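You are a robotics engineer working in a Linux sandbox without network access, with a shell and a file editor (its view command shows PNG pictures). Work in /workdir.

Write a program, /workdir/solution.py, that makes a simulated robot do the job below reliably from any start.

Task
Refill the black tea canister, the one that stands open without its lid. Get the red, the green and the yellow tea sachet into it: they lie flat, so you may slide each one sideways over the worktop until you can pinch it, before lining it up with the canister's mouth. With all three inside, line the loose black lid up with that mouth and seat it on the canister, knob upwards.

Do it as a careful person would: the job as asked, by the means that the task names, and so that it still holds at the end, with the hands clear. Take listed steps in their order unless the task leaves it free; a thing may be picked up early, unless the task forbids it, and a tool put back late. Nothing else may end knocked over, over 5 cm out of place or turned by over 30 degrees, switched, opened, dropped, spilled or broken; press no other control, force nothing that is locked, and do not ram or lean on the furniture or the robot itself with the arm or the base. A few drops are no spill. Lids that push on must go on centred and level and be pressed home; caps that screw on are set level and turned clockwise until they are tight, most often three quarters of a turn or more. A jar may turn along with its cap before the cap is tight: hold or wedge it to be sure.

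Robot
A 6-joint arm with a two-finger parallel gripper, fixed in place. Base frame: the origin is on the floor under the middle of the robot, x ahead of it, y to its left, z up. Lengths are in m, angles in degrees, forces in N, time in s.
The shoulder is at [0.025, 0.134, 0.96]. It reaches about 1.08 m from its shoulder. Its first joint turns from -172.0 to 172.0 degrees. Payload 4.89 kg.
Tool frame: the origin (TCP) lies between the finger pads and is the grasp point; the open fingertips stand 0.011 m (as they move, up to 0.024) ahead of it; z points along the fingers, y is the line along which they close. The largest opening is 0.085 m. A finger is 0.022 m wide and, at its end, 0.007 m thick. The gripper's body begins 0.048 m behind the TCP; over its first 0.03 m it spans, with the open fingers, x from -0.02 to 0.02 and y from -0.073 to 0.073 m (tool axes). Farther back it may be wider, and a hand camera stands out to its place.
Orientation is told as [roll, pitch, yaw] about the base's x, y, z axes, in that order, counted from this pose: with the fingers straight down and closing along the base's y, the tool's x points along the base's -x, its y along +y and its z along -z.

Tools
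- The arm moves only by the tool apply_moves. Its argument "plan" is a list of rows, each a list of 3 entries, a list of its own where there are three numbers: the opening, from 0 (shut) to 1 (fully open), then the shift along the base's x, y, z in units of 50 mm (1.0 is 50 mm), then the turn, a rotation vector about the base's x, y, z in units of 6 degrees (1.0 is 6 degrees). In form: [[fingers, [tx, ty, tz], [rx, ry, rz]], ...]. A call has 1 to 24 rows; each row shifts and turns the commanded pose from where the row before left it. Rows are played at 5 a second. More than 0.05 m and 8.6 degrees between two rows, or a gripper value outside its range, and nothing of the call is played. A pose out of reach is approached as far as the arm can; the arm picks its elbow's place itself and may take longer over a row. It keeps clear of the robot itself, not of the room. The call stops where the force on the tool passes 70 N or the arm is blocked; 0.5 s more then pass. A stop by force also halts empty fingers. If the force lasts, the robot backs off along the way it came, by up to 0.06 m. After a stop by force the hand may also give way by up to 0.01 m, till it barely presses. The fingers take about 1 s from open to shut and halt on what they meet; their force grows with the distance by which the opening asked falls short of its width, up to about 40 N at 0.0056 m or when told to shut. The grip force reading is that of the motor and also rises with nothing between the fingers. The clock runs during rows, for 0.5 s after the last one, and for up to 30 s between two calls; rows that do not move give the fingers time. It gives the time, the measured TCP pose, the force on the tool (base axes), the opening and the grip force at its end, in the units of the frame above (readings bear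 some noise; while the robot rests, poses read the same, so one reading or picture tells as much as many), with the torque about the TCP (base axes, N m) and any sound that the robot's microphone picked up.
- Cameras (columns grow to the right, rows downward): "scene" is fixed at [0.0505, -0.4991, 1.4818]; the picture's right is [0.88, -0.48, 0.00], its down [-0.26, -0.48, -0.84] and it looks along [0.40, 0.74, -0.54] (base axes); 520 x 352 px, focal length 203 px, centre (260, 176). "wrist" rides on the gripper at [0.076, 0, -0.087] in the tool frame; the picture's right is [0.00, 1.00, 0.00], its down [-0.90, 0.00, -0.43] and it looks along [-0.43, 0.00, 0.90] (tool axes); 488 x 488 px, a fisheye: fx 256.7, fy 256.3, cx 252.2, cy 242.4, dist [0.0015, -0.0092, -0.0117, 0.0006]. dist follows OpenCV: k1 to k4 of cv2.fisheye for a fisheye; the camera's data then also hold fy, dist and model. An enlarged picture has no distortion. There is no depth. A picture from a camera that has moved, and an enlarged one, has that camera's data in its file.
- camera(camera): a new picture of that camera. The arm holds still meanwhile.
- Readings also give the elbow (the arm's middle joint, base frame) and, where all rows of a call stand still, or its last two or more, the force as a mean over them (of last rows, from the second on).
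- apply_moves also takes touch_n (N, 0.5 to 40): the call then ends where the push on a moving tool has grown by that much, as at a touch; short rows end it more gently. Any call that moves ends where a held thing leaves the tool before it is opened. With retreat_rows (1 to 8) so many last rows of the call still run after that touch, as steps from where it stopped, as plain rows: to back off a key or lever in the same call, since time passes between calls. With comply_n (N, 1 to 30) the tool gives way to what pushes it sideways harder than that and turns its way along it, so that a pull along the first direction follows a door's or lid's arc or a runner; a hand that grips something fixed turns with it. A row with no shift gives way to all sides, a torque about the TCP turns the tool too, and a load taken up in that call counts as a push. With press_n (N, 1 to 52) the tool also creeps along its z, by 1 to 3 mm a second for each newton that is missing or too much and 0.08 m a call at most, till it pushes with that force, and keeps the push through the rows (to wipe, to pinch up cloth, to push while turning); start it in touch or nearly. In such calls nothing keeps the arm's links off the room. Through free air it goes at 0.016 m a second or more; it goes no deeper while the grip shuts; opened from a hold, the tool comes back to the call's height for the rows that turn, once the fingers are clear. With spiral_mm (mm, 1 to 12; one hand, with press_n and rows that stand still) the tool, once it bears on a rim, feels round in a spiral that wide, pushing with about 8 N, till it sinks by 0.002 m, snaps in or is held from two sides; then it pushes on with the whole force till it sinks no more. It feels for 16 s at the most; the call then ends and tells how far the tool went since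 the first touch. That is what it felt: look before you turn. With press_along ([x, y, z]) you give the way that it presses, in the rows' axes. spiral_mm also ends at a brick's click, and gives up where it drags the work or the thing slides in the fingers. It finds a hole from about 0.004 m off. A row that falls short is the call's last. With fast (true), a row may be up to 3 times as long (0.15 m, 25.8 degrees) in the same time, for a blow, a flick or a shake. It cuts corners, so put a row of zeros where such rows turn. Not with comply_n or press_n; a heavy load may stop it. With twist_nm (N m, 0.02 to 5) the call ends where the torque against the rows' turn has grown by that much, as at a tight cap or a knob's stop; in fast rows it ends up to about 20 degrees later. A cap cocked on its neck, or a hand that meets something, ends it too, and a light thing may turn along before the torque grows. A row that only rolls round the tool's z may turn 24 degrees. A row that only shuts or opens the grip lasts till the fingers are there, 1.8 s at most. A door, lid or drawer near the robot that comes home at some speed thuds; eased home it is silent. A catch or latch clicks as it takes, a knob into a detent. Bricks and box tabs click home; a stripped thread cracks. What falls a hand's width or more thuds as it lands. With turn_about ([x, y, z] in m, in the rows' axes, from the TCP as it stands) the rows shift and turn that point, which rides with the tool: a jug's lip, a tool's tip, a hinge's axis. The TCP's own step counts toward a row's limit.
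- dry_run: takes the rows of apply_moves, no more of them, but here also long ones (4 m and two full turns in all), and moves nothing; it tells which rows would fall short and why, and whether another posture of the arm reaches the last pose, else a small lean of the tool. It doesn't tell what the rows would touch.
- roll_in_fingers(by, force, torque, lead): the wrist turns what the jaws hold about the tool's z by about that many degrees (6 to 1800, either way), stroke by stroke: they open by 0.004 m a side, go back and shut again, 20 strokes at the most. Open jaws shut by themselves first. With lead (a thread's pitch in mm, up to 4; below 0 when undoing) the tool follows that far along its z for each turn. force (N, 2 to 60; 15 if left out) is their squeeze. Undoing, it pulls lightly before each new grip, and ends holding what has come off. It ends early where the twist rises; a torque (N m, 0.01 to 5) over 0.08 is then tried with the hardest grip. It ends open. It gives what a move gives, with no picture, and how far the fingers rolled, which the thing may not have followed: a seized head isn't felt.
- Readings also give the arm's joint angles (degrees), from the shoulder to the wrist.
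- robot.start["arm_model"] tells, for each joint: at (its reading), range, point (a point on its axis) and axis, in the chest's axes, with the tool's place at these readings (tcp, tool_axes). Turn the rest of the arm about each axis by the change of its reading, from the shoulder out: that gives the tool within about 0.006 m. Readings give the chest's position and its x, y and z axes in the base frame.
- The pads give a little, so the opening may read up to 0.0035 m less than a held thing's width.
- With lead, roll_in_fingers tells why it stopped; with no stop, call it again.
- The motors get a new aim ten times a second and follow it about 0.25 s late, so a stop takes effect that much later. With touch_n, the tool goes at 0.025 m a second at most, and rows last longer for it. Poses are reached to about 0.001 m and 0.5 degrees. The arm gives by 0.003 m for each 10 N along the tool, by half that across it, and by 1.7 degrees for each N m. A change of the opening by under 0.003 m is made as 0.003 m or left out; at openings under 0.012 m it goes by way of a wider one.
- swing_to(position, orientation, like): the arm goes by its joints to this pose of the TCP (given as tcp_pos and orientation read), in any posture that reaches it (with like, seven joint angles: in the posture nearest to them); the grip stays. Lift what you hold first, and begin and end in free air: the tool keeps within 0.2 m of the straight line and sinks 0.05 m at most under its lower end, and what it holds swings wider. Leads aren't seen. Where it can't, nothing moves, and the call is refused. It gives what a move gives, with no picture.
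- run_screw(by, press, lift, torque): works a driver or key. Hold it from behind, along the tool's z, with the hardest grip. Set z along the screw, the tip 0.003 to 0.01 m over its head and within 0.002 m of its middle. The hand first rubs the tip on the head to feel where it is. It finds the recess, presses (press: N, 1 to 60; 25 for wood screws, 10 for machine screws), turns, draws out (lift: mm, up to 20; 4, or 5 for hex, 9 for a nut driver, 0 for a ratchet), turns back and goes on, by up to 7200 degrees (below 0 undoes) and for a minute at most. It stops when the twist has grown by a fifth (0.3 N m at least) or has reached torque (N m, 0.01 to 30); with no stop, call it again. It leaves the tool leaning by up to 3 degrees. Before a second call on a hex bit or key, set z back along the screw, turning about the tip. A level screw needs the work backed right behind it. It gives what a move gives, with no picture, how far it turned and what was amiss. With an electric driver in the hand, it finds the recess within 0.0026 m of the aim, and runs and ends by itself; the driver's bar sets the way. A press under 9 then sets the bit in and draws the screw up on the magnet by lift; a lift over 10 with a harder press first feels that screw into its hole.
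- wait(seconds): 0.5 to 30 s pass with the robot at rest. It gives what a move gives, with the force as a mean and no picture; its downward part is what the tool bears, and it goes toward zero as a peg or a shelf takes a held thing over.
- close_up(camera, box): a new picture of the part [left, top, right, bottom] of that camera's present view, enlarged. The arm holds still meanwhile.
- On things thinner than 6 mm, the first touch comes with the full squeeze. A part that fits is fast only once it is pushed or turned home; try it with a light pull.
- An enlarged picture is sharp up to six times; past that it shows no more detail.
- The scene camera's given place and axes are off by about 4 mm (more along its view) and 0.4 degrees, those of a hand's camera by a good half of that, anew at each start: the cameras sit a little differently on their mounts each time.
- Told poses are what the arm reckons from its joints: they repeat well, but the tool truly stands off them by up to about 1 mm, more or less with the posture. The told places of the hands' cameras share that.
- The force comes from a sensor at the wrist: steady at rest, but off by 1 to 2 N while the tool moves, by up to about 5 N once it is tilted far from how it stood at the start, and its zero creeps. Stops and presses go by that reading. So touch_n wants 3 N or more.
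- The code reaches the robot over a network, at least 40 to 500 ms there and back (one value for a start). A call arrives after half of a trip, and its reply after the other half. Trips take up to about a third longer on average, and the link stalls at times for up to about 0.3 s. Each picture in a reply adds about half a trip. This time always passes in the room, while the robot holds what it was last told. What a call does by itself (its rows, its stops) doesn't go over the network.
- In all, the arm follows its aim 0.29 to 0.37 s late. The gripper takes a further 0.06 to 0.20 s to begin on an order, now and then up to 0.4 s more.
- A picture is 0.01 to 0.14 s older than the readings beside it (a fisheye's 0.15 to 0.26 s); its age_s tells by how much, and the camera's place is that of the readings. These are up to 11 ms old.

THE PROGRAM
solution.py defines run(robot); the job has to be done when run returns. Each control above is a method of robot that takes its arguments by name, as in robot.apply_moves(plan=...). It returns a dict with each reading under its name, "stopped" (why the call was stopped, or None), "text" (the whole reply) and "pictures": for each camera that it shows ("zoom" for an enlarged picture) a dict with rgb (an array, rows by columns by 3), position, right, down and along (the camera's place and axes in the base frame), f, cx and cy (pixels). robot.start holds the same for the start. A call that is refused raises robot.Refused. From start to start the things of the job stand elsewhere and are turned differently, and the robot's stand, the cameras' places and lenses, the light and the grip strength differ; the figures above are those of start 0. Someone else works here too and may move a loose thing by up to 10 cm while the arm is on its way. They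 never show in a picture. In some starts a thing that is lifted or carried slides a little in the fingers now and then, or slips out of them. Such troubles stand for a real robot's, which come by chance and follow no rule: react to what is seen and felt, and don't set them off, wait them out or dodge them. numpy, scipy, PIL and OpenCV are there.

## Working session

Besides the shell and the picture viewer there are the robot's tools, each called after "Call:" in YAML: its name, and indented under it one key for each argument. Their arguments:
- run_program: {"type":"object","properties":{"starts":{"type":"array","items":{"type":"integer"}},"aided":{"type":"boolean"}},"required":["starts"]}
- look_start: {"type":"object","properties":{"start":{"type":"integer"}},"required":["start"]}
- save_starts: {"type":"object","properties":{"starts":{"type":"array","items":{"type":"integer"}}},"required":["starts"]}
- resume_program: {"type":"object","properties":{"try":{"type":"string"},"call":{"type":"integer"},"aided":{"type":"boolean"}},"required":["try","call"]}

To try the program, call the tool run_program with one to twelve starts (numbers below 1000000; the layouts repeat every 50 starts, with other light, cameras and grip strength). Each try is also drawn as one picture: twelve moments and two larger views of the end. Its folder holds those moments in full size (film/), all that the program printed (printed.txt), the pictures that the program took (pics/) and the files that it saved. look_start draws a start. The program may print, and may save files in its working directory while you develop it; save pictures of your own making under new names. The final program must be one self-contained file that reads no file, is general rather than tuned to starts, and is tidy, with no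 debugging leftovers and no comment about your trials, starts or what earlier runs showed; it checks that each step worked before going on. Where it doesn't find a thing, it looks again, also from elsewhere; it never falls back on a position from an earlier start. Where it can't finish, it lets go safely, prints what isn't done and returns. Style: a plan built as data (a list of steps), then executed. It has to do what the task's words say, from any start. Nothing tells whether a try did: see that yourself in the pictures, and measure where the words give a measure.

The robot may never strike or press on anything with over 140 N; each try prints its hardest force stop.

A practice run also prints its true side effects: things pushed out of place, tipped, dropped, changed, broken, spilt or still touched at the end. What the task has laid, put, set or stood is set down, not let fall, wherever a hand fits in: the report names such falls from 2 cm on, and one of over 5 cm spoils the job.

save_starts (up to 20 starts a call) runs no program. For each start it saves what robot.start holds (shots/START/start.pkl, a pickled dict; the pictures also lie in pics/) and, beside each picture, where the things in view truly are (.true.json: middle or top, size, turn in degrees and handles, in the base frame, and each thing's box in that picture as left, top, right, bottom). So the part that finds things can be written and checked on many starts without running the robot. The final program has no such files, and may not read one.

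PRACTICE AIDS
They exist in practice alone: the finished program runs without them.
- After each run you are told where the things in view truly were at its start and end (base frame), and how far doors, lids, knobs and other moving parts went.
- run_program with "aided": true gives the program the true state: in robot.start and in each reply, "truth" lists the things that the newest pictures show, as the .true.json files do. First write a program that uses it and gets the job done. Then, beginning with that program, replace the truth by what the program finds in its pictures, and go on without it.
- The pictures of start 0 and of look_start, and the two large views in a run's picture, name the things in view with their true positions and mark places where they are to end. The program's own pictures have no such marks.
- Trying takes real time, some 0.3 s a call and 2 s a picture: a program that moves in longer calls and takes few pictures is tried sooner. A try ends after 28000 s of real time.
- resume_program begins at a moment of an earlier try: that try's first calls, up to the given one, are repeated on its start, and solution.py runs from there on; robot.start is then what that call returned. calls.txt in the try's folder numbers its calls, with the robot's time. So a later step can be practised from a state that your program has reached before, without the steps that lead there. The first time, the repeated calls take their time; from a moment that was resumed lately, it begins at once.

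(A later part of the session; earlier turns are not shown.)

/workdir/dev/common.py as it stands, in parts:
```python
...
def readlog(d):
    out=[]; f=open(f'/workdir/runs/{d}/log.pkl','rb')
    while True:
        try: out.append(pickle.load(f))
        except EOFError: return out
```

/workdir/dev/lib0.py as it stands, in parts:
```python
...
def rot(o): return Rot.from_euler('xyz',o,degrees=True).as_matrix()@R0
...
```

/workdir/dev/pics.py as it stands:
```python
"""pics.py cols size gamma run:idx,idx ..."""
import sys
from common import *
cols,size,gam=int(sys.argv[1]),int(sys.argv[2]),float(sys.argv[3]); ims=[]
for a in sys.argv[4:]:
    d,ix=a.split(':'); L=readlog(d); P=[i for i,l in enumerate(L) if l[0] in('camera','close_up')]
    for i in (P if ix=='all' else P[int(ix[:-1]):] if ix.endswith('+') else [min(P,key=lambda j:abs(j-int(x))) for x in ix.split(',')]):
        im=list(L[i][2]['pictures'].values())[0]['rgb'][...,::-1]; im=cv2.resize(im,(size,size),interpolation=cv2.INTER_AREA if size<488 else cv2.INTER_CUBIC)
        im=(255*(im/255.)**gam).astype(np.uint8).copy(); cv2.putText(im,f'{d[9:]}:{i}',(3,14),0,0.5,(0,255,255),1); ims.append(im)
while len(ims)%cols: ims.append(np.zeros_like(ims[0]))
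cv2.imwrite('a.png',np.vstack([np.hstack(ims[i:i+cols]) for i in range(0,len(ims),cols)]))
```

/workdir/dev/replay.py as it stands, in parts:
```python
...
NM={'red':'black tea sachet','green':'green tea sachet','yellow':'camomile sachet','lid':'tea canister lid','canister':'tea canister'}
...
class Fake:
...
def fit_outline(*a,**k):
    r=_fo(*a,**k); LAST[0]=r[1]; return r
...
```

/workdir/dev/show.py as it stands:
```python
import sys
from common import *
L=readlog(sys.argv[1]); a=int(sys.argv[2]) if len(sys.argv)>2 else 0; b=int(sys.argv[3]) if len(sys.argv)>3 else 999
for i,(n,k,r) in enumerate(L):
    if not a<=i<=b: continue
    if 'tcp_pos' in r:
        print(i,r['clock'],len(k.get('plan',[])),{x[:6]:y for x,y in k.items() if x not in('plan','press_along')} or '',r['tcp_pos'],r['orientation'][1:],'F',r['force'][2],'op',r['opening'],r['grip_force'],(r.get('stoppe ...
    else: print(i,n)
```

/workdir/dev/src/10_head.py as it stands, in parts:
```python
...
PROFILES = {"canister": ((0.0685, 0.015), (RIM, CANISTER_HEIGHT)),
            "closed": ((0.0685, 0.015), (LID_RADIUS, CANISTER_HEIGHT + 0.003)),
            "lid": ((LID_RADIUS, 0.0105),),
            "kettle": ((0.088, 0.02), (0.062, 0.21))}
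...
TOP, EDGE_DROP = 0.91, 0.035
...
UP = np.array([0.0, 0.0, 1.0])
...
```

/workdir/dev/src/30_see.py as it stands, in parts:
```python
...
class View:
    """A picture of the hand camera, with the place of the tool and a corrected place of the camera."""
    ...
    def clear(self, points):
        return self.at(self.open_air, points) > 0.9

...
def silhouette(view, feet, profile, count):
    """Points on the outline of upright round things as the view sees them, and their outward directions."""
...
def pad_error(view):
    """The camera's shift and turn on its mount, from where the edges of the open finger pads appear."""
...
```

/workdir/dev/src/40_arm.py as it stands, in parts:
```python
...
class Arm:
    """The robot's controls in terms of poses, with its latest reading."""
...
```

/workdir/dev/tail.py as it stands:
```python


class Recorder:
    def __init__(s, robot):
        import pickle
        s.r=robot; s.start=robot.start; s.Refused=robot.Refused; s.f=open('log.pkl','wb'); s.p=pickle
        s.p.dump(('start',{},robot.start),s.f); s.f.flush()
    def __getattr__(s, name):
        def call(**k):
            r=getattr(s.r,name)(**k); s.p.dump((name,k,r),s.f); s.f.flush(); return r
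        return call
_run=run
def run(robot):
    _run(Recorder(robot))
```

```bash
cd /workdir/dev; python3 show.py 013_start29 0 8; cat > slips.py <<'E'
import sys
from common import *
for d in sys.argv[1:]:
    L=readlog(d); held=None
    for i,(n,k,r) in enumerate(L):
        if 'opening' not in r: continue
        if held is None and 0.03<r['opening']<0.075 and r['grip_force']>2.5 and k['plan'][0][0]*0.085<r['opening']-0.002:
            held=(i,r['clock'],r['tcp_pos'],r['orientation'][1],r['opening'],r['grip_force'])
        elif held and 'left the tool' in (r['stopped'] or ''):
            print(d,'SLIP',held,'->',i,r['clock'],r['tcp_pos'],r['orientation'][1],r['opening'],r['grip_force'],r['stopped'][:18],[l for l in r['text'].split('\n') if 'sound' in l or 'thud' in l]); held=None
        elif held and k['plan'][0][0]*0.085>held[4]:
            print(d,'ok  ',held,round(r['clock']-held[1],1)); held=None
E
python3 slips.py 013_start{27,18,13,31}
```

```text
0 0.0 0  [0.2796, 0.2688, 1.3348] [0.0, 0.0] F 0.0 op 0.0853 0.1 
1 3.5 10  [0.495, 0.2056, 1.2732] [0.1, 20.0] F -0.3 op 0.0853 0.0 
2 camera
3 8.7 15  [0.7083, -0.0481, 1.0333] [0.1, -45.3] F 0.3 op 0.0853 0.0 
4 close_up
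5 14.8 22  [0.8542, 0.15, 1.2307] [-15.0, 56.0] F -1.0 op 0.0853 0.1 
6 16.1 3  [0.854, 0.1498, 1.2304] [-15.1, 56.5] F -0.7 op 0.0853 0.1 
7 camera
8 19.5 10  [0.8085, 0.3122, 1.227] [-11.5, 43.3] F -0.6 op 0.0853 0.0 
013_start27 ok   (23, 58.0, [0.5438, 0.3872, 0.9298], -0.3, 0.0619, 15.9) 18.0
013_start27 SLIP (44, 109.9, [0.6571, 0.6027, 0.9312], -35.0, 0.072, 18.3) -> 46 116.1 [0.5921, 0.4163, 1.1191] -35.2 0.0684 0.0 stopped in row 17: ['heard: thud']
013_start27 ok   (65, 157.3, [0.5219, 0.4128, 0.9295], 0.1, 0.0619, 18.1) 17.4
013_start27 SLIP (84, 200.0, [0.6639, 0.43, 0.9294], 0.1, 0.0619, 17.6) -> 86 203.7 [0.6643, 0.43, 1.0278] 0.0 0.0588 0.1 stopped in row 4:  []
013_start27 ok   (104, 245.9, [0.6597, 0.429, 0.9303], -0.3, 0.0619, 17.9) 15.0
013_start27 ok   (120, 282.9, [0.888, 0.2379, 0.9584], 29.9, 0.0377, 26.6) 85.5
013_start18 ok   (20, 52.6, [0.5719, 0.5395, 0.9305], -12.2, 0.0621, 16.8) 16.2
013_start18 ok   (38, 97.5, [0.6213, 0.3023, 0.9287], 0.2, 0.0621, 16.1) 15.4
013_start18 SLIP (56, 143.6, [0.8588, 0.3981, 0.9316], 24.2, 0.0621, 16.3) -> 60 153.7 [0.5103, 0.4233, 1.1209] 10.0 0.0589 0.0 stopped in row 6:  []
013_start18 ok   (85, 218.1, [0.7675, 0.1598, 0.9575], 10.0, 0.0371, 43.0) 21.9
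013_start13 SLIP (18, 43.4, [0.6887, 0.5564, 0.9278], -12.2, 0.0719, 17.4) -> 20 47.1 [0.6721, 0.5487, 1.0447] -11.9 0.0664 0.1 stopped in row 4:  []
013_start13 ok   (37, 87.0, [0.6829, 0.5578, 0.9279], -12.1, 0.0719, 17.1) 15.1
013_start13 ok   (55, 128.4, [0.5287, 0.42, 0.9292], -0.2, 0.062, 17.6) 14.6
013_start13 ok   (74, 177.4, [0.8362, 0.2825, 0.9278], 11.8, 0.0719, 16.5) 14.3
013_start31 SLIP (19, 55.9, [0.5563, 0.3903, 0.9293], -0.1, 0.062, 18.4) -> 21 62.9 [0.7212, 0.5274, 1.1197] 30.0 0.0564 0.0 stopped in row 19: []
013_start31 ok   (78, 237.8, [0.6717, 0.4063, 0.9268], 0.1, 0.072, 18.4) 16.8
013_start31 ok   (99, 293.1, [0.6363, 0.4521, 0.9292], -0.1, 0.062, 17.9) 17.6
013_start31 ok   (117, 340.1, [0.7395, 0.3632, 0.9299], -0.5, 0.062, 18.5) 16.8
```

```bash
cd /workdir/dev; cat > inhand.py <<'E'
import sys
from common import *
from lib0 import rot
np.set_printoptions(precision=1,suppress=True,linewidth=200)
for d in sys.argv[1:]:
    L=readlog(d); name=None
    for i,(n,k,r) in enumerate(L):
        if 'opening' not in r: continue
        p=np.array(r['tcp_pos']); R=rot(r['orientation']); T={t['name']:t for t in r.get('truth',[]) if 'sachet' in t['name'] or t['name']=='tea canister lid'}
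        grip=0.03<r['opening']<0.075 and r['grip_force']>2.5
        if name is None and grip and T:
            name=min(T,key=lambda x:np.linalg.norm(T[x]['centre']-p)); ref=(T[name]['centre']-p)@R; line=f"{d[4:]} {name[:3]+name[-3:]} @{i} p{r['orientation'][1]:.0f} {ref*1000}:"; last=ref
        elif name:
            if name in T:
                q=(T[name]['centre']-p)@R
                if np.linalg.norm(q-last)>0.0016 and grip: line+=f" {i}:{(q-ref)*1000}p{r['orientation'][1]:.0f}"; last=q
            if not grip:
                print(line, ('LOST '+str(i)+' '+str(T.get(name,{}).get('centre'))) if 'left' in (r['stopped'] or '') else ''); name=None
E
python3 inhand.py 013_start{27,18,13,31,10,1,32} 011_start0
```

```text
start27 blahet @23 p-0 [ 0.8 -0.4 16.8]: 25:[-1.5  0.6 -0.2]p26 
start27 grehet @44 p-35 [12.6 -1.  14.6]: LOST 46 [0.521, 0.413, 0.912]
start27 grehet @65 p0 [ 0.8  0.3 16.5]: 68:[-1.7 -0.   0.1]p30 
start27 camhet @84 p0 [ 0.3 -0.9 16.4]: LOST 86 [0.658, 0.429, 0.912]
start27 camhet @104 p-0 [ 0.3 -0.6 17.3]: 
start27 tealid @120 p30 [-9.4 -0.7 22.7]: 121:[-10.3  -0.   17.7]p30 133:[-8.4  1.6 18. ]p30 141:[-8.7  0.6 19.5]p30 142:[-10.4   0.4  17.9]p30 
start18 blahet @20 p-12 [-5.7  0.4 19.1]: 
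start18 grehet @38 p0 [-0.8  0.6 15.7]: 42:[-0.1 -0.9  2.6]p10 
start18 camhet @56 p24 [-9.6 -0.5 16.1]: LOST 60 [0.512, 0.417, 0.926]
start18 tealid @85 p10 [-3.8  0.4 23.2]: 
start13 blahet @18 p-12 [ 4.8  0.3 14.1]: LOST 20 [0.68, 0.557, 0.912]
start13 blahet @37 p-12 [ 6.   0.5 14. ]: 
start13 grehet @55 p-0 [-1.2 -0.  16.2]: 
start13 camhet @74 p12 [-16.   -0.1  11.8]: 
start31 blahet @19 p-0 [ 0.5 -0.6 16.3]: LOST 21 [0.7, 0.516, 0.916]
start31 blahet @78 p0 [ 3.1  0.4 10.8]: 80:[-2.6 -1.6  6.1]p30 
start31 grehet @99 p-0 [ 1.6  0.2 16.2]: 103:[-1.  -1.3  1.4]p40 
start31 camhet @117 p-0 [ 1.9 -0.7 17.9]: 
start10 blahet @19 p0 [-0.2 -0.1 16.7]: 
start10 grehet @39 p-0 [-1.5  0.  16.2]: 
start10 camhet @69 p-24 [ 0.9  0.3 17.6]: 
start10 tealid @86 p10 [-2.2 -0.5 23.7]: 
start1 blahet @33 p0 [ 0.1  0.3 16.1]: 
start1 grehet @53 p-0 [ 0.9 -0.4 16.3]: 
start1 camhet @71 p12 [-5.6 -0.1 14.7]: 
start1 tealid @87 p20 [-6.1 -0.2 23.7]: 94:[ 1.6 -0.7  0.4]p20 
start32 blahet @19 p-0 [-11.7  -0.3  15.3]: 
start32 grehet @37 p-0 [-1.4  0.4 15.4]: 
start32 camhet @55 p24 [-9.7  0.1 16. ]: 
start32 tealid @71 p20 [-7.4  0.2 23.6]: 
start0 blahet @19 p0 [-0.6 -0.8 17. ]: 
start0 grehet @37 p-0 [ 1.2  0.1 16.9]: 39:[-1.2 -1.1  0.2]p30 
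start0 camhet @56 p-0 [ 1.3  1.2 16.9]: 59:[-1.3 -1.8  0. ]p20 
start0 tealid @76 p30 [-9.6 -0.8 22.8]: 
```

```bash
cd /workdir/dev; python3 replay.py 013_start{27,18,10,1,32} | grep -v "Done\|glow" | grep -v "^ *[0-9]* \(held \)\?\(red\|green\|yellow\)" | cut -c1-100; python3 - <<'E'
from common import *
for d in '27','18','10','1','32':
    L=readlog('013_start'+d)
    for i,(n,k,r) in enumerate(L):
        if k.get('touch_n')==5 and r['stopped'] and r['opening']<0.04 or k.get('spiral_mm'):
            T={t['name']:np.array(t['centre']) for t in r['truth']}
            print(d,i,'spiral' if k.get('spiral_mm') else 'touch',np.round((T['tea canister lid']-T['tea canister'])*1000-[0,0,89]),r['orientation'],r['stopped'][18:60] if k.get('spiral_mm') else '')
E
```

```text
013_start27
   28 canister [-3.1 -0.8  0.5] 0.43
Setback: the arm did not arrive: stopped in row 17: the held thing left the tool; the commanded pose
   69 canister [-3.  -1.   0.5] 0.44
Setback: the arm did not arrive: stopped in row 4: the held thing left the tool; the commanded pose 
   107 canister [-3.3 -0.3  0.5] 0.44
   115 lid [-2.2  0.4 -0. ] 0.48
   118 lid [-0.6  0.6  0. ] 0.64
   126 held lid [-1.  -1.2  1.1] prior [-1.5 -0.4 20. ] 0.57
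   128 held lid [-0.7 -0.9  1.7] prior [-0.8 -1.   1.6] 0.52
   130 held lid [-1.1 -0.3  1.2] prior [-1.  -0.3  1.1] 0.44
   130 canister [-3.7  0.   0.5] 0.43
Setback: the lid sits on the rim.
   138 held lid [-5.2 -0.1  0.6] prior [ 2.1 -1.5  1. ] 0.5
   140 held lid [-5.7 -0.3  1. ] prior [-5.4 -0.3  0.4] 0.41
   140 canister [-3.1 -1.3  0.5] 0.36
013_start18
   23 canister [-1.1  0.7  0.5] 0.59
   41 canister [-0.4  0.6  0.5] 0.52
   59 canister [-1.5  0.4  0.5] 0.62
Setback: the arm did not arrive: stopped in row 6: the held thing left the tool; the commanded pose 
   80 lid [-0.3 -1.  -0. ] 0.41
   83 lid [-0.1 -1.  -0. ] 0.8
   88 held lid [-0.1 -0.1  1.2] prior [-0.2  0.4  0.6] 0.6
   90 held lid [-0.9 -0.3  0.4] prior [-0.7 -0.2  0.3] 0.37
   90 canister [-1.8  0.2  0.5] 0.53
013_start10
   22 canister [ 0.2 -0.3  0.5] 0.92
   42 canister [-0.9 -0.8  0.5] 1.0
   73 canister [ 0.3 -0.5  0.5] 0.98
   81 lid [ 0.3  0.7 -0. ] 0.48
   84 lid [ 1.2 -0.1 -0. ] 0.66
   89 held lid [ 1.  -0.6  0.4] prior [ 1.2 -0.2  0.3] 0.62
   91 held lid [ 0.3 -0.4  0.5] prior [ 0.1 -0.5  0.6] 0.47
   91 canister [-0.1 -0.1  0.5] 0.76
013_start1
Setback: the red sachet is no longer where it was.
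   37 canister [-2.  -0.6  0.5] 0.63
   56 canister [-0.3  1.4  0.5] 0.61
   74 canister [-1.2  0.2  0.5] 0.54
   82 lid [-0.9  0.5 -0. ] 0.57
   85 lid [ 0.8  0.1 -0. ] 0.52
   90 held lid [ 0.6 -0.1  1.4] prior [0.8 0.3 0.2] 0.64
   92 held lid [-0.  -0.2  0.8] prior [-0.  -0.3  0.9] 0.46
   92 canister [-1.6  0.7  0.5] 0.54
013_start32
   22 canister [-1.7  1.   0.5] 0.58
   40 canister [-2.2 -0.6  0.5] 0.6
   58 canister [-2.1 -0.6  0.5] 0.62
   66 lid [-1.7 -1.1 -0. ] 0.42
   69 lid [-0.1 -1.  -0. ] 0.62
   74 held lid [-0.7 -0.   1. ] prior [-1.1  0.2  0.4] 0.51
   76 held lid [-0.2 -0.3  0.6] prior [-0.2 -0.3  0.7] 0.41
   76 canister [-2.   0.4  0.5] 0.42
27 132 touch [ 4. -1.  7.] [-0.2, 29.9, 179.6] Traceback (most recent call last):
  File "<stdin>", line 7, in <module>
TypeError: 'NoneType' object is not subscriptable
```

```bash
cd /workdir/dev; rm -f a.png; python3 pics.py 4 440 0.6 013_start27:124,126 013_start13:90,97 013_start31:28,34,40,50 013_start1:12,15 013_start31:133,140
```

```text
(no output)
```

View /workdir/dev/a.png

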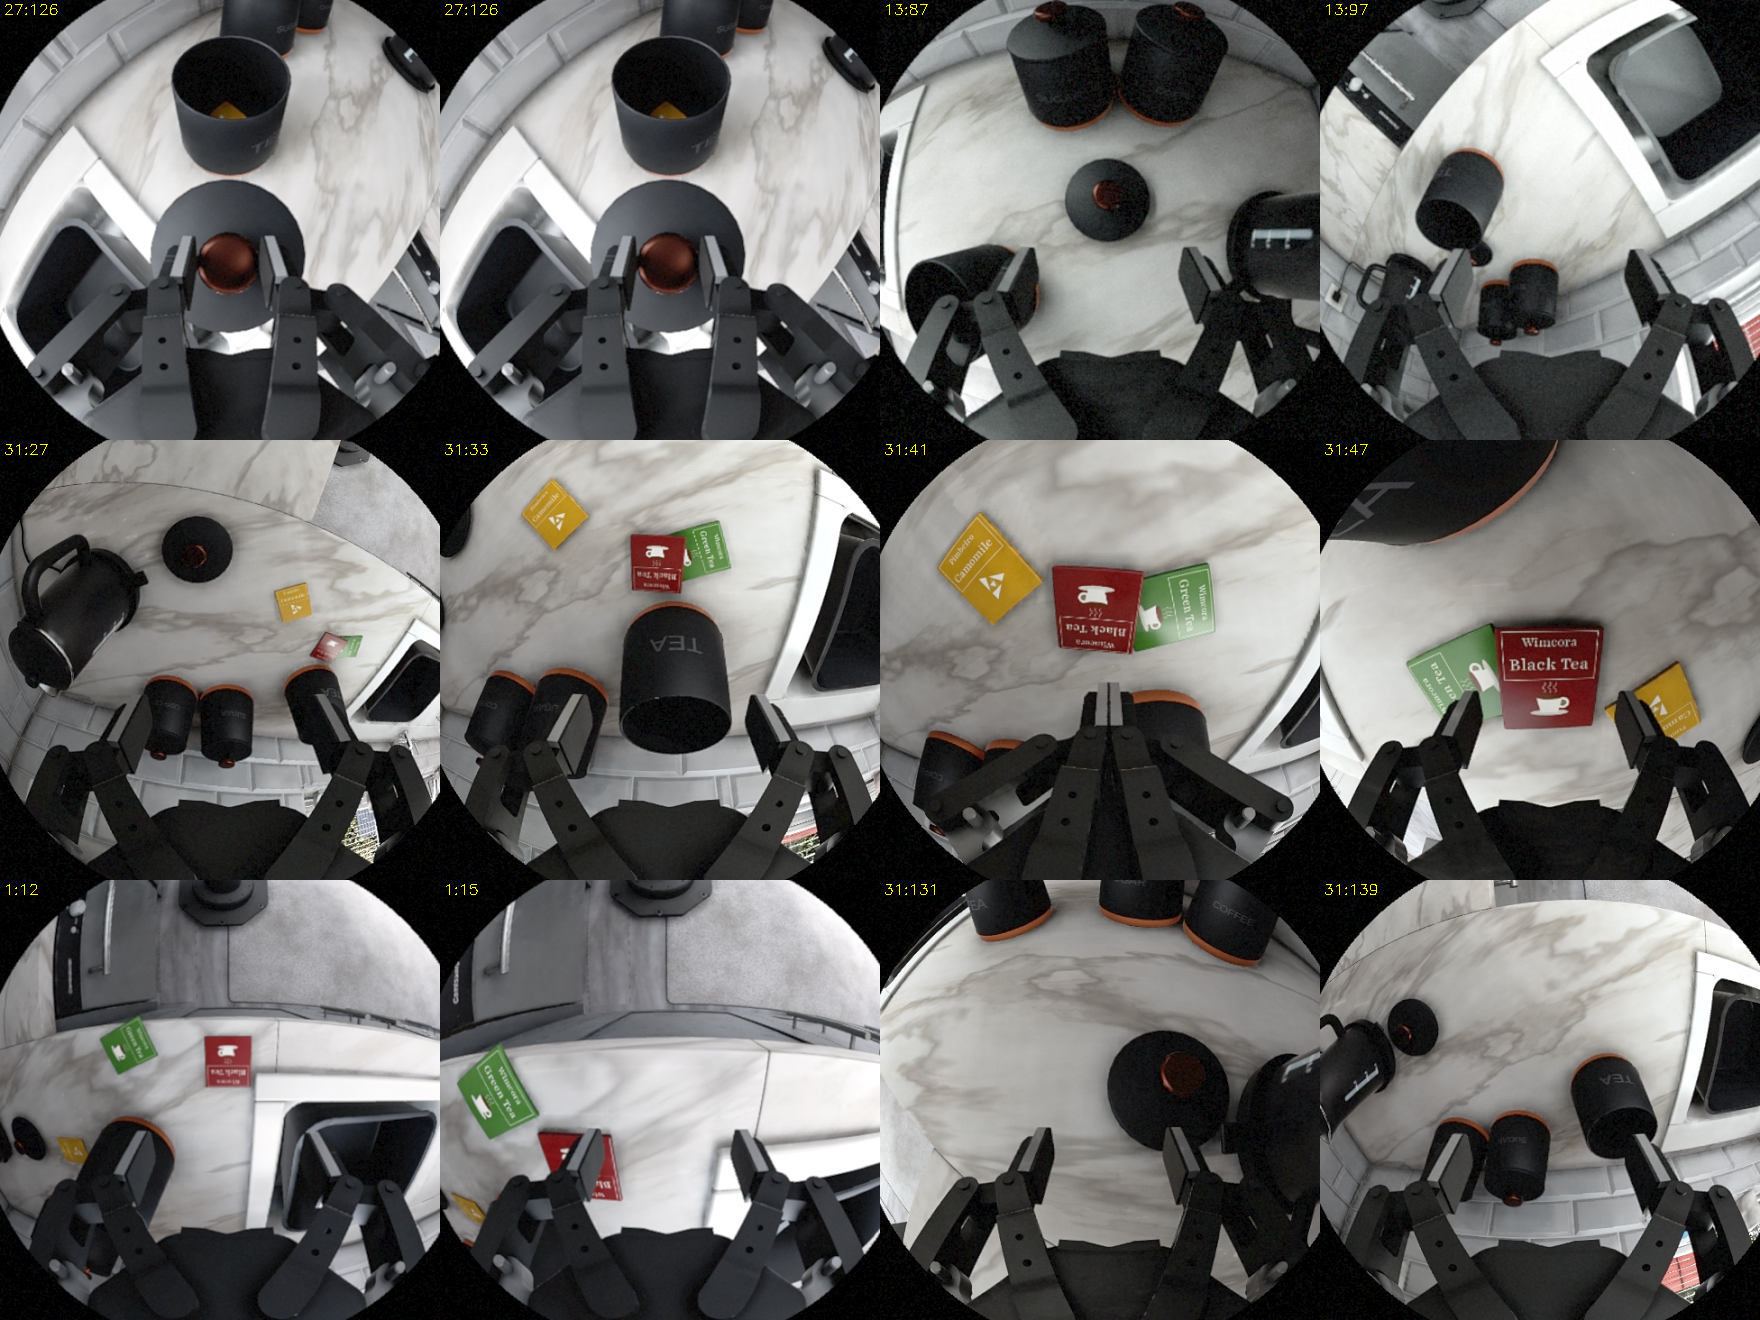

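```bash
cd /workdir/dev; cat > t8.py <<'E'
exec(open('replay.py').read().split("if __name__")[0])
import glob,pickle
def allviews(d):
    L=readlog(d); arm=Arm(Fake(L)); i=[i for i,l in enumerate(L) if l[0]=='close_up'][0]; out=[]
    for j,(n,k,r) in enumerate(L):
        if 'opening' in r: op=r
        if j==i: arm.error,sh=pad_error(View(r['pictures']['zoom'],op,arm.mount,arm.error))
        if n=='camera' and j>i: out.append((j,op,r))
    return arm,out,sh
if __name__=='__main__':
  for d in ['011_start0','011_start2']+['013_start%d'%k for k in(10,27,18,13,1,32,31)]:
    arm,V,sh=allviews(d); print(d,arm.error[:3]*1000,np.degrees(arm.error[3:]),round(sh,2)); R={'canister':[],'lid':[]}
    for j,op,r in V:
        T={t['name']:np.array(t['centre']) for t in r['truth']}; v=None
        for nm,dz in(('canister',0.072),('lid',0.024)):
            if NM[nm] not in T or op['grip_force']>3 and op['opening']>0.01: continue
            f=T[NM[nm]].copy()
            if abs(f[2]-dz-TOP)>0.002: continue
            f[2]=TOP; v=v or View(r['pictures']['wrist'],op,arm.mount,arm.error)
            dv=f+PROFILES[nm][-1][1]*UP-v.eye
            if np.hypot(*dv[:2])/-dv[2]>0.45 or not v.clear(f+0.03*UP): continue
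            x,s=fit_outline(v,-np.sqrt(v.value),lambda x: silhouette(v,np.append(x[:2],TOP),np.array(PROFILES[nm])+(x[2],0),90),np.append(f[:2],0),np.array([.03,.03,.01]),(0.01,0.004,0.003),0.13)
            if s>0.55: R[nm].append(f"d{-dv[2]:.2f} r{x[2]*1000:.1f} s{s:.1f}")
    for nm in R: print('   ',nm,' | '.join(R[nm][:6]))
E
python3 t8.py
```

```text
011_start0 [-0.6 -0.9  2.9] [0.  0.  0.3] 0.85
    canister d0.18 r0.7 s0.8 | d0.18 r0.6 s0.7 | d0.17 r0.7 s1.0 | d0.19 r2.8 s0.7
    lid d0.31 r-0.7 s0.9 | d0.19 r-0.0 s0.6
011_start2 [ 0.7 -2.4 -0.1] [0.  0.  0.2] 0.93
    canister d0.18 r0.3 s0.8
    lid d0.38 r-1.1 s0.9 | d0.38 r-1.1 s1.0
013_start10 [-1.7 -1.6 -2.5] [ 0.  -0.  -0.3] 0.82
    canister d0.25 r-0.3 s0.6 | d0.17 r0.4 s1.0 | d0.17 r0.2 s1.0 | d0.17 r0.4 s1.0 | d0.19 r2.4 s0.6 | d0.25 r1.7 s0.6
    lid d0.30 r-0.8 s0.9 | d0.18 r-0.1 s0.8
013_start27 [-1.1  2.4 -1.5] [0.  0.  0.1] 1.0
    canister d0.17 r1.1 s0.8 | d0.17 r1.2 s0.8 | d0.17 r1.1 s0.8 | d0.22 r2.7 s0.7
    lid d0.31 r-0.5 s0.9 | d0.20 r0.3 s0.7
013_start18 [-1.8  1.1  1.8] [ 0.   0.  -0.2] 0.93
    canister d0.17 r0.7 s0.8 | d0.17 r0.7 s0.8 | d0.17 r0.6 s0.7
    lid d0.38 r-1.0 s0.9 | d0.38 r-1.0 s0.9 | d0.35 r-0.7 s0.9 | d0.30 r-0.7 s1.0 | d0.18 r-0.1 s0.8
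013_start13 [-0.2  2.7 -0.3] [0.  0.  0.2] 1.0
    canister d0.25 r0.1 s0.7 | d0.25 r0.0 s0.7 | d0.17 r0.5 s0.8 | d0.17 r0.4 s0.9 | d0.17 r0.3 s0.9 | d0.25 r0.1 s0.7
    lid d0.30 r-0.5 s0.8 | d0.31 r-0.7 s0.9 | d0.31 r-0.7 s0.9 | d0.31 r-0.7 s0.9 | d0.31 r-0.6 s0.9 | d0.31 r-0.7 s0.9
013_start1 [ 0.7 -0.7 -6.8] [ 0.  -0.  -0.2] 1.0
    canister d0.18 r0.7 s1.0 | d0.18 r0.8 s1.0 | d0.18 r0.8 s1.0 | d0.20 r2.8 s0.7
    lid d0.31 r-0.5 s0.8
013_start32 [-0.4  4.5 -4.7] [ 0.  -0.  -0.1] 1.0
    canister d0.18 r0.7 s1.0 | d0.18 r0.7 s1.0 | d0.18 r0.7 s1.0 | d0.20 r2.7 s0.6
    lid d0.31 r-0.5 s0.9 | d0.20 r-0.0 s0.6
013_start31 [-0.7  0.3  1.1] [ 0.  -0.  -0.1] 1.0
    canister d0.17 r1.2 s0.8 | d0.17 r1.1 s0.6 | d0.17 r1.1 s0.6
    lid d0.38 r-0.5 s0.9 | d0.38 r-0.6 s0.9 | d0.38 r-0.5 s0.9 | d0.31 r-0.1 s0.9 | d0.20 r0.6 s0.8
```

```bash
cd /workdir/dev; cat > seat.py <<'E'
from common import *
import sys
for d in sys.argv[1:]:
    L=readlog(d)
    for i,(n,k,r) in enumerate(L):
        if k.get('touch_n')==5 and r['stopped'] and 0.03<r['opening']<0.04 or k.get('spiral_mm'):
            T={t['name']:np.array(t['centre']) for t in r['truth']}; P={t['name']:np.array(t['centre']) for t in L[i-1][2]['truth']}
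            print(d,i,'spiral' if k.get('spiral_mm') else 'touch',np.round((T['tea canister lid']-T['tea canister'])*1000-[0,0,89]),'before',np.round((P['tea canister lid']-P['tea canister'])[:2]*1000),r['orientation'],str(r['stopped'])[18:60] if k.get('spiral_mm') else '')
E
python3 seat.py 011_start0 013_start{27,18,10,1,32}; python3 show.py 013_start27 131 146 10; python3 show.py 013_start31 36 46 10
```

```text
011_start0 83 touch [1. 0. 7.] before [2. 1.] [0.1, 29.8, -134.9] 
011_start0 84 spiral [-1. -1. -0.] before [1. 0.] [-0.2, 30.6, -136.7]  it sank and bears again, or is held from 
013_start27 132 touch [ 4. -1.  7.] before [3. 0.] [-0.2, 29.9, 179.6] 
013_start27 133 spiral [ 6. -2.  5.] before [ 4. -1.] [-0.5, 29.9, 178.6] 
013_start27 142 touch [-2.  1.  1.] before [-2.  2.] [0.0, 29.7, 179.9] 
013_start27 143 spiral [ 1.  0. -1.] before [-2.  1.] [-0.3, 30.0, -179.9] 
013_start18 92 touch [ 0.  1. -0.] before [0. 1.] [0.1, 10.0, -44.9] 
013_start10 93 touch [ 0.  1. -0.] before [0. 1.] [-0.1, 10.0, -90.1] 
013_start1 94 touch [0. 2. 4.] before [1. 2.] [-0.1, 20.3, -104.8] 
013_start1 95 spiral [-2.  1. -1.] before [0. 2.] [-0.3, 20.2, -104.6] 
013_start32 78 touch [0. 1. 4.] before [1. 2.] [-0.3, 20.6, -90.2] 
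013_start32 79 spiral [ 0. -1. -0.] before [0. 1.] [-0.1, 20.2, -90.0] 
131 310.4 9  [0.7719, 0.5454, 1.1384] [29.9, 179.6] F -1.6 op 0.0372 26.6 
132 312.4 12 {'touch_': 5} [0.7727, 0.5452, 1.1224] [29.9, 179.6] F -0.6 op 0.0372 26.4 stopped in
133 329.7 10 {'press_': 12, 'spiral': 5} [0.7701, 0.5487, 1.1212] [29.9, 178.6] F 8.2 op 0.0372 26.8 
134 332.4 10 {'press_': 15} [0.7693, 0.5491, 1.1205] [30.2, 178.7] F 14.1 op 0.0372 26.7 
135 334.2 6  [0.7725, 0.5476, 1.1408] [29.8, 179.1] F -1.6 op 0.0372 27.0 
136 335.7 4  [0.7695, 0.5496, 1.1505] [30.0, 178.8] F -1.9 op 0.0372 26.9 
137 338.6 11  [0.6015, 0.5452, 1.138] [30.0, -179.9] F -1.5 op 0.0372 26.7 
138 camera
139 341.1 7  [0.6755, 0.5468, 1.1388] [30.2, 179.8] F -1.5 op 0.0372 26.4 
140 camera
141 343.9 9  [0.7606, 0.5521, 1.1376] [30.0, -179.9] F -1.4 op 0.0367 26.8 
142 346.0 11 {'touch_': 5} [0.7611, 0.5517, 1.1171] [29.7, 179.9] F -0.8 op 0.0367 26.7 stopped in
143 363.3 10 {'press_': 12, 'spiral': 5} [0.7664, 0.553, 1.1167] [30.0, -179.9] F 6.9 op 0.0367 26.9 
144 365.9 10 {'press_': 15} [0.7663, 0.5527, 1.1166] [30.3, -179.9] F 15.0 op 0.0367 26.9 
145 368.4 5  [0.7663, 0.5526, 1.1156] [30.3, -179.9] F -0.9 op 0.0569 0.1 
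146 370.3 6  [0.7677, 0.5522, 1.1558] [29.6, -179.7] F -0.9 op 0.0569 0.2 
36 camera
37 115.2 3 {'touch_': 6} [0.7021, 0.5329, 0.9567] [-14.9, 44.9] F 1.9 op 0.0 25.5 
38 117.2 7 {'touch_': 4} [0.7021, 0.5337, 0.9457] [-15.0, 45.3] F 3.2 op 0.0 25.4 stopped in
39 120.7 12 {'press_': 4} [0.7018, 0.4735, 0.9452] [-15.0, 45.3] F 3.5 op 0.0 25.9 
40 122.5 4  [0.7019, 0.4738, 1.0048] [-15.0, 45.3] F 1.1 op 0.0 25.4 
41 camera
42 130.0 24  [0.696, 0.4573, 1.1196] [-4.3, -90.5] F 0.5 op 0.0 25.6 
43 132.8 9  [0.7016, 0.46, 1.12] [-0.3, -138.1] F 0.6 op 0.0 24.9 
44 camera
45 137.2 5  [0.7016, 0.46, 1.12] [-0.3, -138.1] F 0.9 op 0.0748 0.1 
46 145.3 7 {'touch_': 6} [0.7007, 0.4598, 0.9543] [0.3, -137.1] F 0.1 op 0.0748 0.0 
```

```bash
cd /workdir/dev; ls; ls src; cat build.sh; wc -l src/*; cat src/10_head* src/20_geom*
```

```text
a.png
b.png
build.sh
common.py
corner.py
exp1.py
handfit.py
hook.py
inhand.py
lib0.py
mont.py
pics.py
prog.py
replay.py
seat.py
show.py
slips.py
src
t1.py
t2.py
t3.py
t4.py
t5.py
t6.py
t7.py
t8.py
t_ik.py
t_plan.py
t_see.py
tail.py
10_head.py
20_geom.py
30_see.py
40_arm.py
50_room.py
55_ways.py
60_job.py
70_run.py
#!/bin/bash
cd /workdir/dev; cat src/*.py > prog.py
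if [ "$1" = final ]; then cp prog.py ../solution.py; else cat prog.py tail.py $1 > ../solution.py; fi
python3 -c "import ast;ast.parse(open('/workdir/solution.py').read())"; wc -l prog.py
   66 src/10_head.py
  142 src/20_geom.py
  278 src/30_see.py
   79 src/40_arm.py
  124 src/50_room.py
  100 src/55_ways.py
  346 src/60_job.py
   37 src/70_run.py
 1172 total
"""Refill the open tea canister with the three sachets and seat its lid.

A pose is [x, y, z, yaw, pitch] in metres and degrees: the fingers always close along a level
line. With a positive pitch the hand leans back so that its camera rides on top.
"""
from collections import namedtuple
from contextlib import suppress
from itertools import product

import cv2
import numpy as np
from scipy.optimize import least_squares
from scipy.spatial.transform import Rotation

# Sizes of the things (m).
SACHET = np.array([0.062, 0.072, 0.005])
RIM, CANISTER_HEIGHT = 0.057, 0.145
LID_RADIUS, LID_PLUG, LID_DOME, LID_HEIGHT = 0.059, 0.008, 0.021, 0.048
KNOB_RADIUS, KNOB_HEIGHT = 0.019, 0.0415
SEATED = CANISTER_HEIGHT - LID_PLUG
# The rings (radius, height) that make up a black thing's outline.
PROFILES = {"canister": ((0.0685, 0.015), (RIM, CANISTER_HEIGHT)),
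            "closed": ((0.0685, 0.015), (LID_RADIUS, CANISTER_HEIGHT + 0.003)),
            "lid": ((LID_RADIUS, 0.0105),),
            "kettle": ((0.088, 0.02), (0.062, 0.21))}
# The cones (foot radius, top radius, height) that the arm keeps out of.
KEEP_OUT = {"canister": ((0.076, 0.063, 0.151),),
            "closed": ((0.08, 0.068, 0.165), (0.03, 0.03, 0.195)),
            "lid": ((0.063, 0.062, 0.023), (0.025, 0.025, 0.054)),
            "kettle": ((0.118, 0.1, 0.25),)}

# Colours: hue, its spread and the least chroma; and the mix of red, green and blue that shows each best.
HUES = {"red": (350, 20, 0.05), "green": (115, 40, 0.05), "yellow": (44, 14, 0.16)}
TINTS = {"red": (1, -1, 0), "green": (-0.7, 1, -0.3), "yellow": (0.5, 0.5, -1)}

# The fitted kitchen. Boxes (low, high) are in (depth, right, up) from the worktop's inner corner.
TOP, EDGE_DROP = 0.91, 0.035
FITTINGS = (((0.595, -2.0, 0.0), (2.0, 2.0, 3.0)),  # wall
            ((0.275, -0.165, 1.345), (2.0, 2.0, 3.0)),  # wall cupboard
            ((0.070, -2.0, 0.0), (2.0, -0.338, TOP + 0.014)),  # sink
            ((0.30, -0.70, 0.0), (2.0, -0.50, 1.35)))  # tap
WORK_AREA = ((0.0, -0.45, 0.0), (0.58, 0.5, 3.0))
SAFE_GROUND = ((0.06, -0.28, 0.0), (0.58, 0.22, 3.0))  # what slips from the hand here stays on the worktop
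# Places (depth, right, up, yaw, pitch) for the camera, and places (depth, right) to turn the hand at.
OVERVIEW, PLAIN_SPOT = (-0.2, -0.2, 1.36, -25, 0), (-0.16, 0.08, 1.12, -90, 0)
SURVEY_SPOTS = ((0.0, 0.14, 1.30, 15, -15), (0.10, -0.08, 1.30, -5, -10), (0.08, -0.36, 1.30, -40, -15))
SEARCH_SPOTS = ((0.28, -0.05, 1.25, -170, 30), (0.34, -0.30, 1.27, -150, 30), (0.16, 0.10, 1.27, -175, 35))
HUBS = ((0.12, -0.2), (0.08, -0.1), (0.04, 0.0), (-0.06, 0.06), (-0.05, -0.2))

# The arm and the hand.
AXIS, SHOULDER_SIDE, UPPER_ARM, FOREARM = np.array([0.06, 0.0, 0.96]), 0.1335, 0.425, 0.392
WRIST, HAND_LENGTH, LINK_RADIUS, REACH, ROLL_LIMIT = 0.0997, 0.242, 0.05, 0.803, 169
WIDEST, PAD_HALF, PADS_IN_PICTURE = 0.085, 0.011, [132, 190, 372, 430]
TRAVEL = TOP + CANISTER_HEIGHT + 0.065
GLOW = 1.0
LID_STOPS = (0.17, 0.09)
UP = np.array([0.0, 0.0, 1.0])
NO_LOAD = np.zeros((0, 4))

Way = namedtuple("Way", "cost poses opening load")


class Setback(Exception):
    """A step did not work out; the message tells what was seen or felt."""


# ---------------------------------------------------------------- geometry of the arm

def heading(degrees):
    """Level unit vectors at these headings."""
    a = np.radians(degrees)
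    return np.stack([np.cos(a), np.sin(a), np.zeros_like(a)], -1)


def unit(v):
    return v / np.linalg.norm(v, axis=-1, keepdims=True)


def bearing(v):
    return np.degrees(np.arctan2(v[..., 1], v[..., 0]))


def ramp(value, low, high):
    return np.clip((value - low) / (high - low), 0, 1)


def wrap(degrees, period=360.0):
    return (degrees + period / 2) % period - period / 2


def tool_axes(pose):
    """The tool's x, y and z as matrix columns, for one pose or many."""
    ahead, pitch = heading(pose[..., 3]), np.radians(pose[..., 4:5])
    return np.stack([np.sin(pitch) * UP - np.cos(pitch) * ahead, heading(pose[..., 3] + 90),
                     -np.cos(pitch) * UP - np.sin(pitch) * ahead], -1)


def pose_with(point, at, yaw, pitch):
    """The pose that brings a point of the tool frame to a place in the room."""
    pose = np.array([0.0, 0.0, 0.0, yaw, pitch])
    pose[:3] = at - tool_axes(pose) @ point
    return pose


def shifted(pose, shift):
    return pose + np.append(shift, (0.0, 0.0))


def raised(pose, height, slant=0):
    """The pose lifted to at least this height: straight up or, with slant, back along the fingers."""
    rise = max(height - pose[2], 0)
    return shifted(pose, rise * (UP + slant * np.tan(np.radians(pose[4])) * heading(pose[3])))


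def near(a, b):
    return np.linalg.norm(a[:3] - b[:3]) < 0.012 and np.abs(a[3:] - b[3:]).max() < 8


def between(a, b, step, turn):
    """Poses from a to b, at most this step and this turn apart."""
    count = max(np.linalg.norm(b[:3] - a[:3]) / step, np.linalg.norm(b[3:] - a[3:]) / turn, 1)
    return np.linspace(a, b, int(np.ceil(count)) + 1)


def fingertip(opening):
    """How far the fingertips stand ahead of the TCP; they swing forward as they close."""
    return np.sqrt(0.0572 ** 2 - (opening / 2 - 0.0055) ** 2) - 0.0327


def finger_drop(opening, pitch):
    """How far the lowest corner of the fingers lies under the TCP."""
    return fingertip(opening) * np.cos(np.radians(pitch)) + PAD_HALF * abs(np.sin(np.radians(pitch)))


def fingers_on(point, opening, yaw, pitch):
    """The pose whose fingers stand on a level surface, their lowest part about this point."""
    pose = pose_with((-0.008 * np.clip(pitch / 20, -1, 1), 0, fingertip(opening) - 0.002), point, yaw, pitch)
    pose[2] = point[2] + finger_drop(opening, pitch)
    return pose


def finger_balls(opening, side):
    """Balls (x, y, z, radius) in the tool frame that cover one finger and its links."""
    face, tip = opening / 2, fingertip(opening)
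    balls = []
    for back, thick, half, radius in ((0.002, 0.0075, 0.011, 0.002), (0.009, 0.008, 0.011, 0.003),
                                      (0.018, 0.009, 0.011, 0.004), (0.028, 0.0135, 0.0125, 0.005),
                                      (0.037, 0.019, 0.0135, 0.005), (0.045, 0.027, 0.0135, 0.005),
                                      (0.052, 0.031, 0.0135, 0.006)):
        balls += [(x * (half - radius), face + thick - radius, tip - back, radius) for x in (-1, 0, 1)]
    for share in (0.0, 0.35, 0.7, 1.0):
        outer = np.array([face + 0.0255, tip - 0.051]) * (1 - share) + share * np.array([0.061, -0.088])
        inner = np.array([face + 0.0075, tip - 0.0445]) * (1 - share) + share * np.array([0.0132, -0.0775])
        balls += [(0.0, *outer, 0.008), (0.0135, *inner, 0.006), (-0.0135, *inner, 0.006)]
    return np.array(balls) * (1, side, 1, 1)


def hand_balls(opening):
    """Balls that cover the fingers, the gripper's body, its camera and the box on its back."""
    body = [(0, 0, -0.125, 0.041), (0, 0, -0.165, 0.044), (0, 0, -0.205, 0.046), (0, 0, -0.242, 0.05),
            (0, 0, -0.268, 0.048), (0, 0.016, -0.092, 0.03), (0, -0.016, -0.092, 0.03),
            (0.083, 0, -0.102, 0.023), (0.055, 0, -0.114, 0.012)]
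    body += [(-0.042, y, z, 0.015) for y in (-0.016, 0.016) for z in (-0.094, -0.114)]
    return np.vstack([finger_balls(opening, 1), finger_balls(opening, -1), body])


def arm_posture(poses):
    """For each pose: the stretch from shoulder to wrist, the last joint's angle, balls over the links."""
    axes = tool_axes(poses)
    along = axes[..., 2]
    centre = poses[:, :3] - HAND_LENGTH * along
    span = np.linalg.norm((centre - AXIS)[:, :2], axis=1)
    swing = bearing(centre - AXIS) - np.degrees(np.arcsin(np.minimum(1, SHOULDER_SIDE / span)))
    out, side = heading(swing), heading(swing + 90)
    bend = unit(np.cross(along, side))
    wrist = centre - WRIST * bend
    far, high = ((wrist - AXIS) * out).sum(1), wrist[:, 2] - AXIS[2]
    stretch = np.hypot(far, high)
    rise = np.arctan2(high, far) + np.arccos(np.clip(
        (stretch ** 2 + UPPER_ARM ** 2 - FOREARM ** 2) / (2 * stretch * UPPER_ARM), -1, 1))
    elbow = AXIS + UPPER_ARM * (np.cos(rise)[:, None] * out + np.sin(rise)[:, None] * UP)
    closing = axes[..., 1]
    roll = np.degrees(np.arctan2((closing * bend).sum(1), (closing * np.cross(bend, along)).sum(1)))
    roll = swing - poses[:, 3] + wrap(roll - swing + poses[:, 3])
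    knee = wrist - SHOULDER_SIDE * side
    links = [centre - 0.05 * bend, wrist, wrist - 0.03 * bend, wrist - 0.065 * side, knee, knee - 0.03 * side]
    links += [knee + share * (elbow - knee) for share in (0.15, 0.3, 0.5)]
    return stretch, roll, np.stack(links, 1)


def box_gap(points, low, high):
    beyond = np.maximum(np.subtract(low, points), points - np.asarray(high))
    return np.linalg.norm(np.maximum(beyond, 0), axis=-1) + np.minimum(beyond.max(-1), 0)


def cone_gap(points, foot, wide, narrow, height, hollow=False):
    """Distance to an upright round thing that narrows from its foot to its top."""
    rise = points[..., 2] - foot[2]
    aside = np.hypot(points[..., 0] - foot[0], points[..., 1] - foot[1]) - np.interp(rise, (0, height), (wide, narrow))
    aside, above = np.abs(aside) if hollow else aside, rise - height
    return np.hypot(np.maximum(aside, 0), np.maximum(above, 0)) + np.minimum(np.maximum(aside, above), 0)


def placed(balls, poses):
    """The centres of balls of the tool frame in the room, for many poses."""
    return poses[:, None, :3] + balls[:, :3] @ tool_axes(poses).transpose(0, 2, 1)
```

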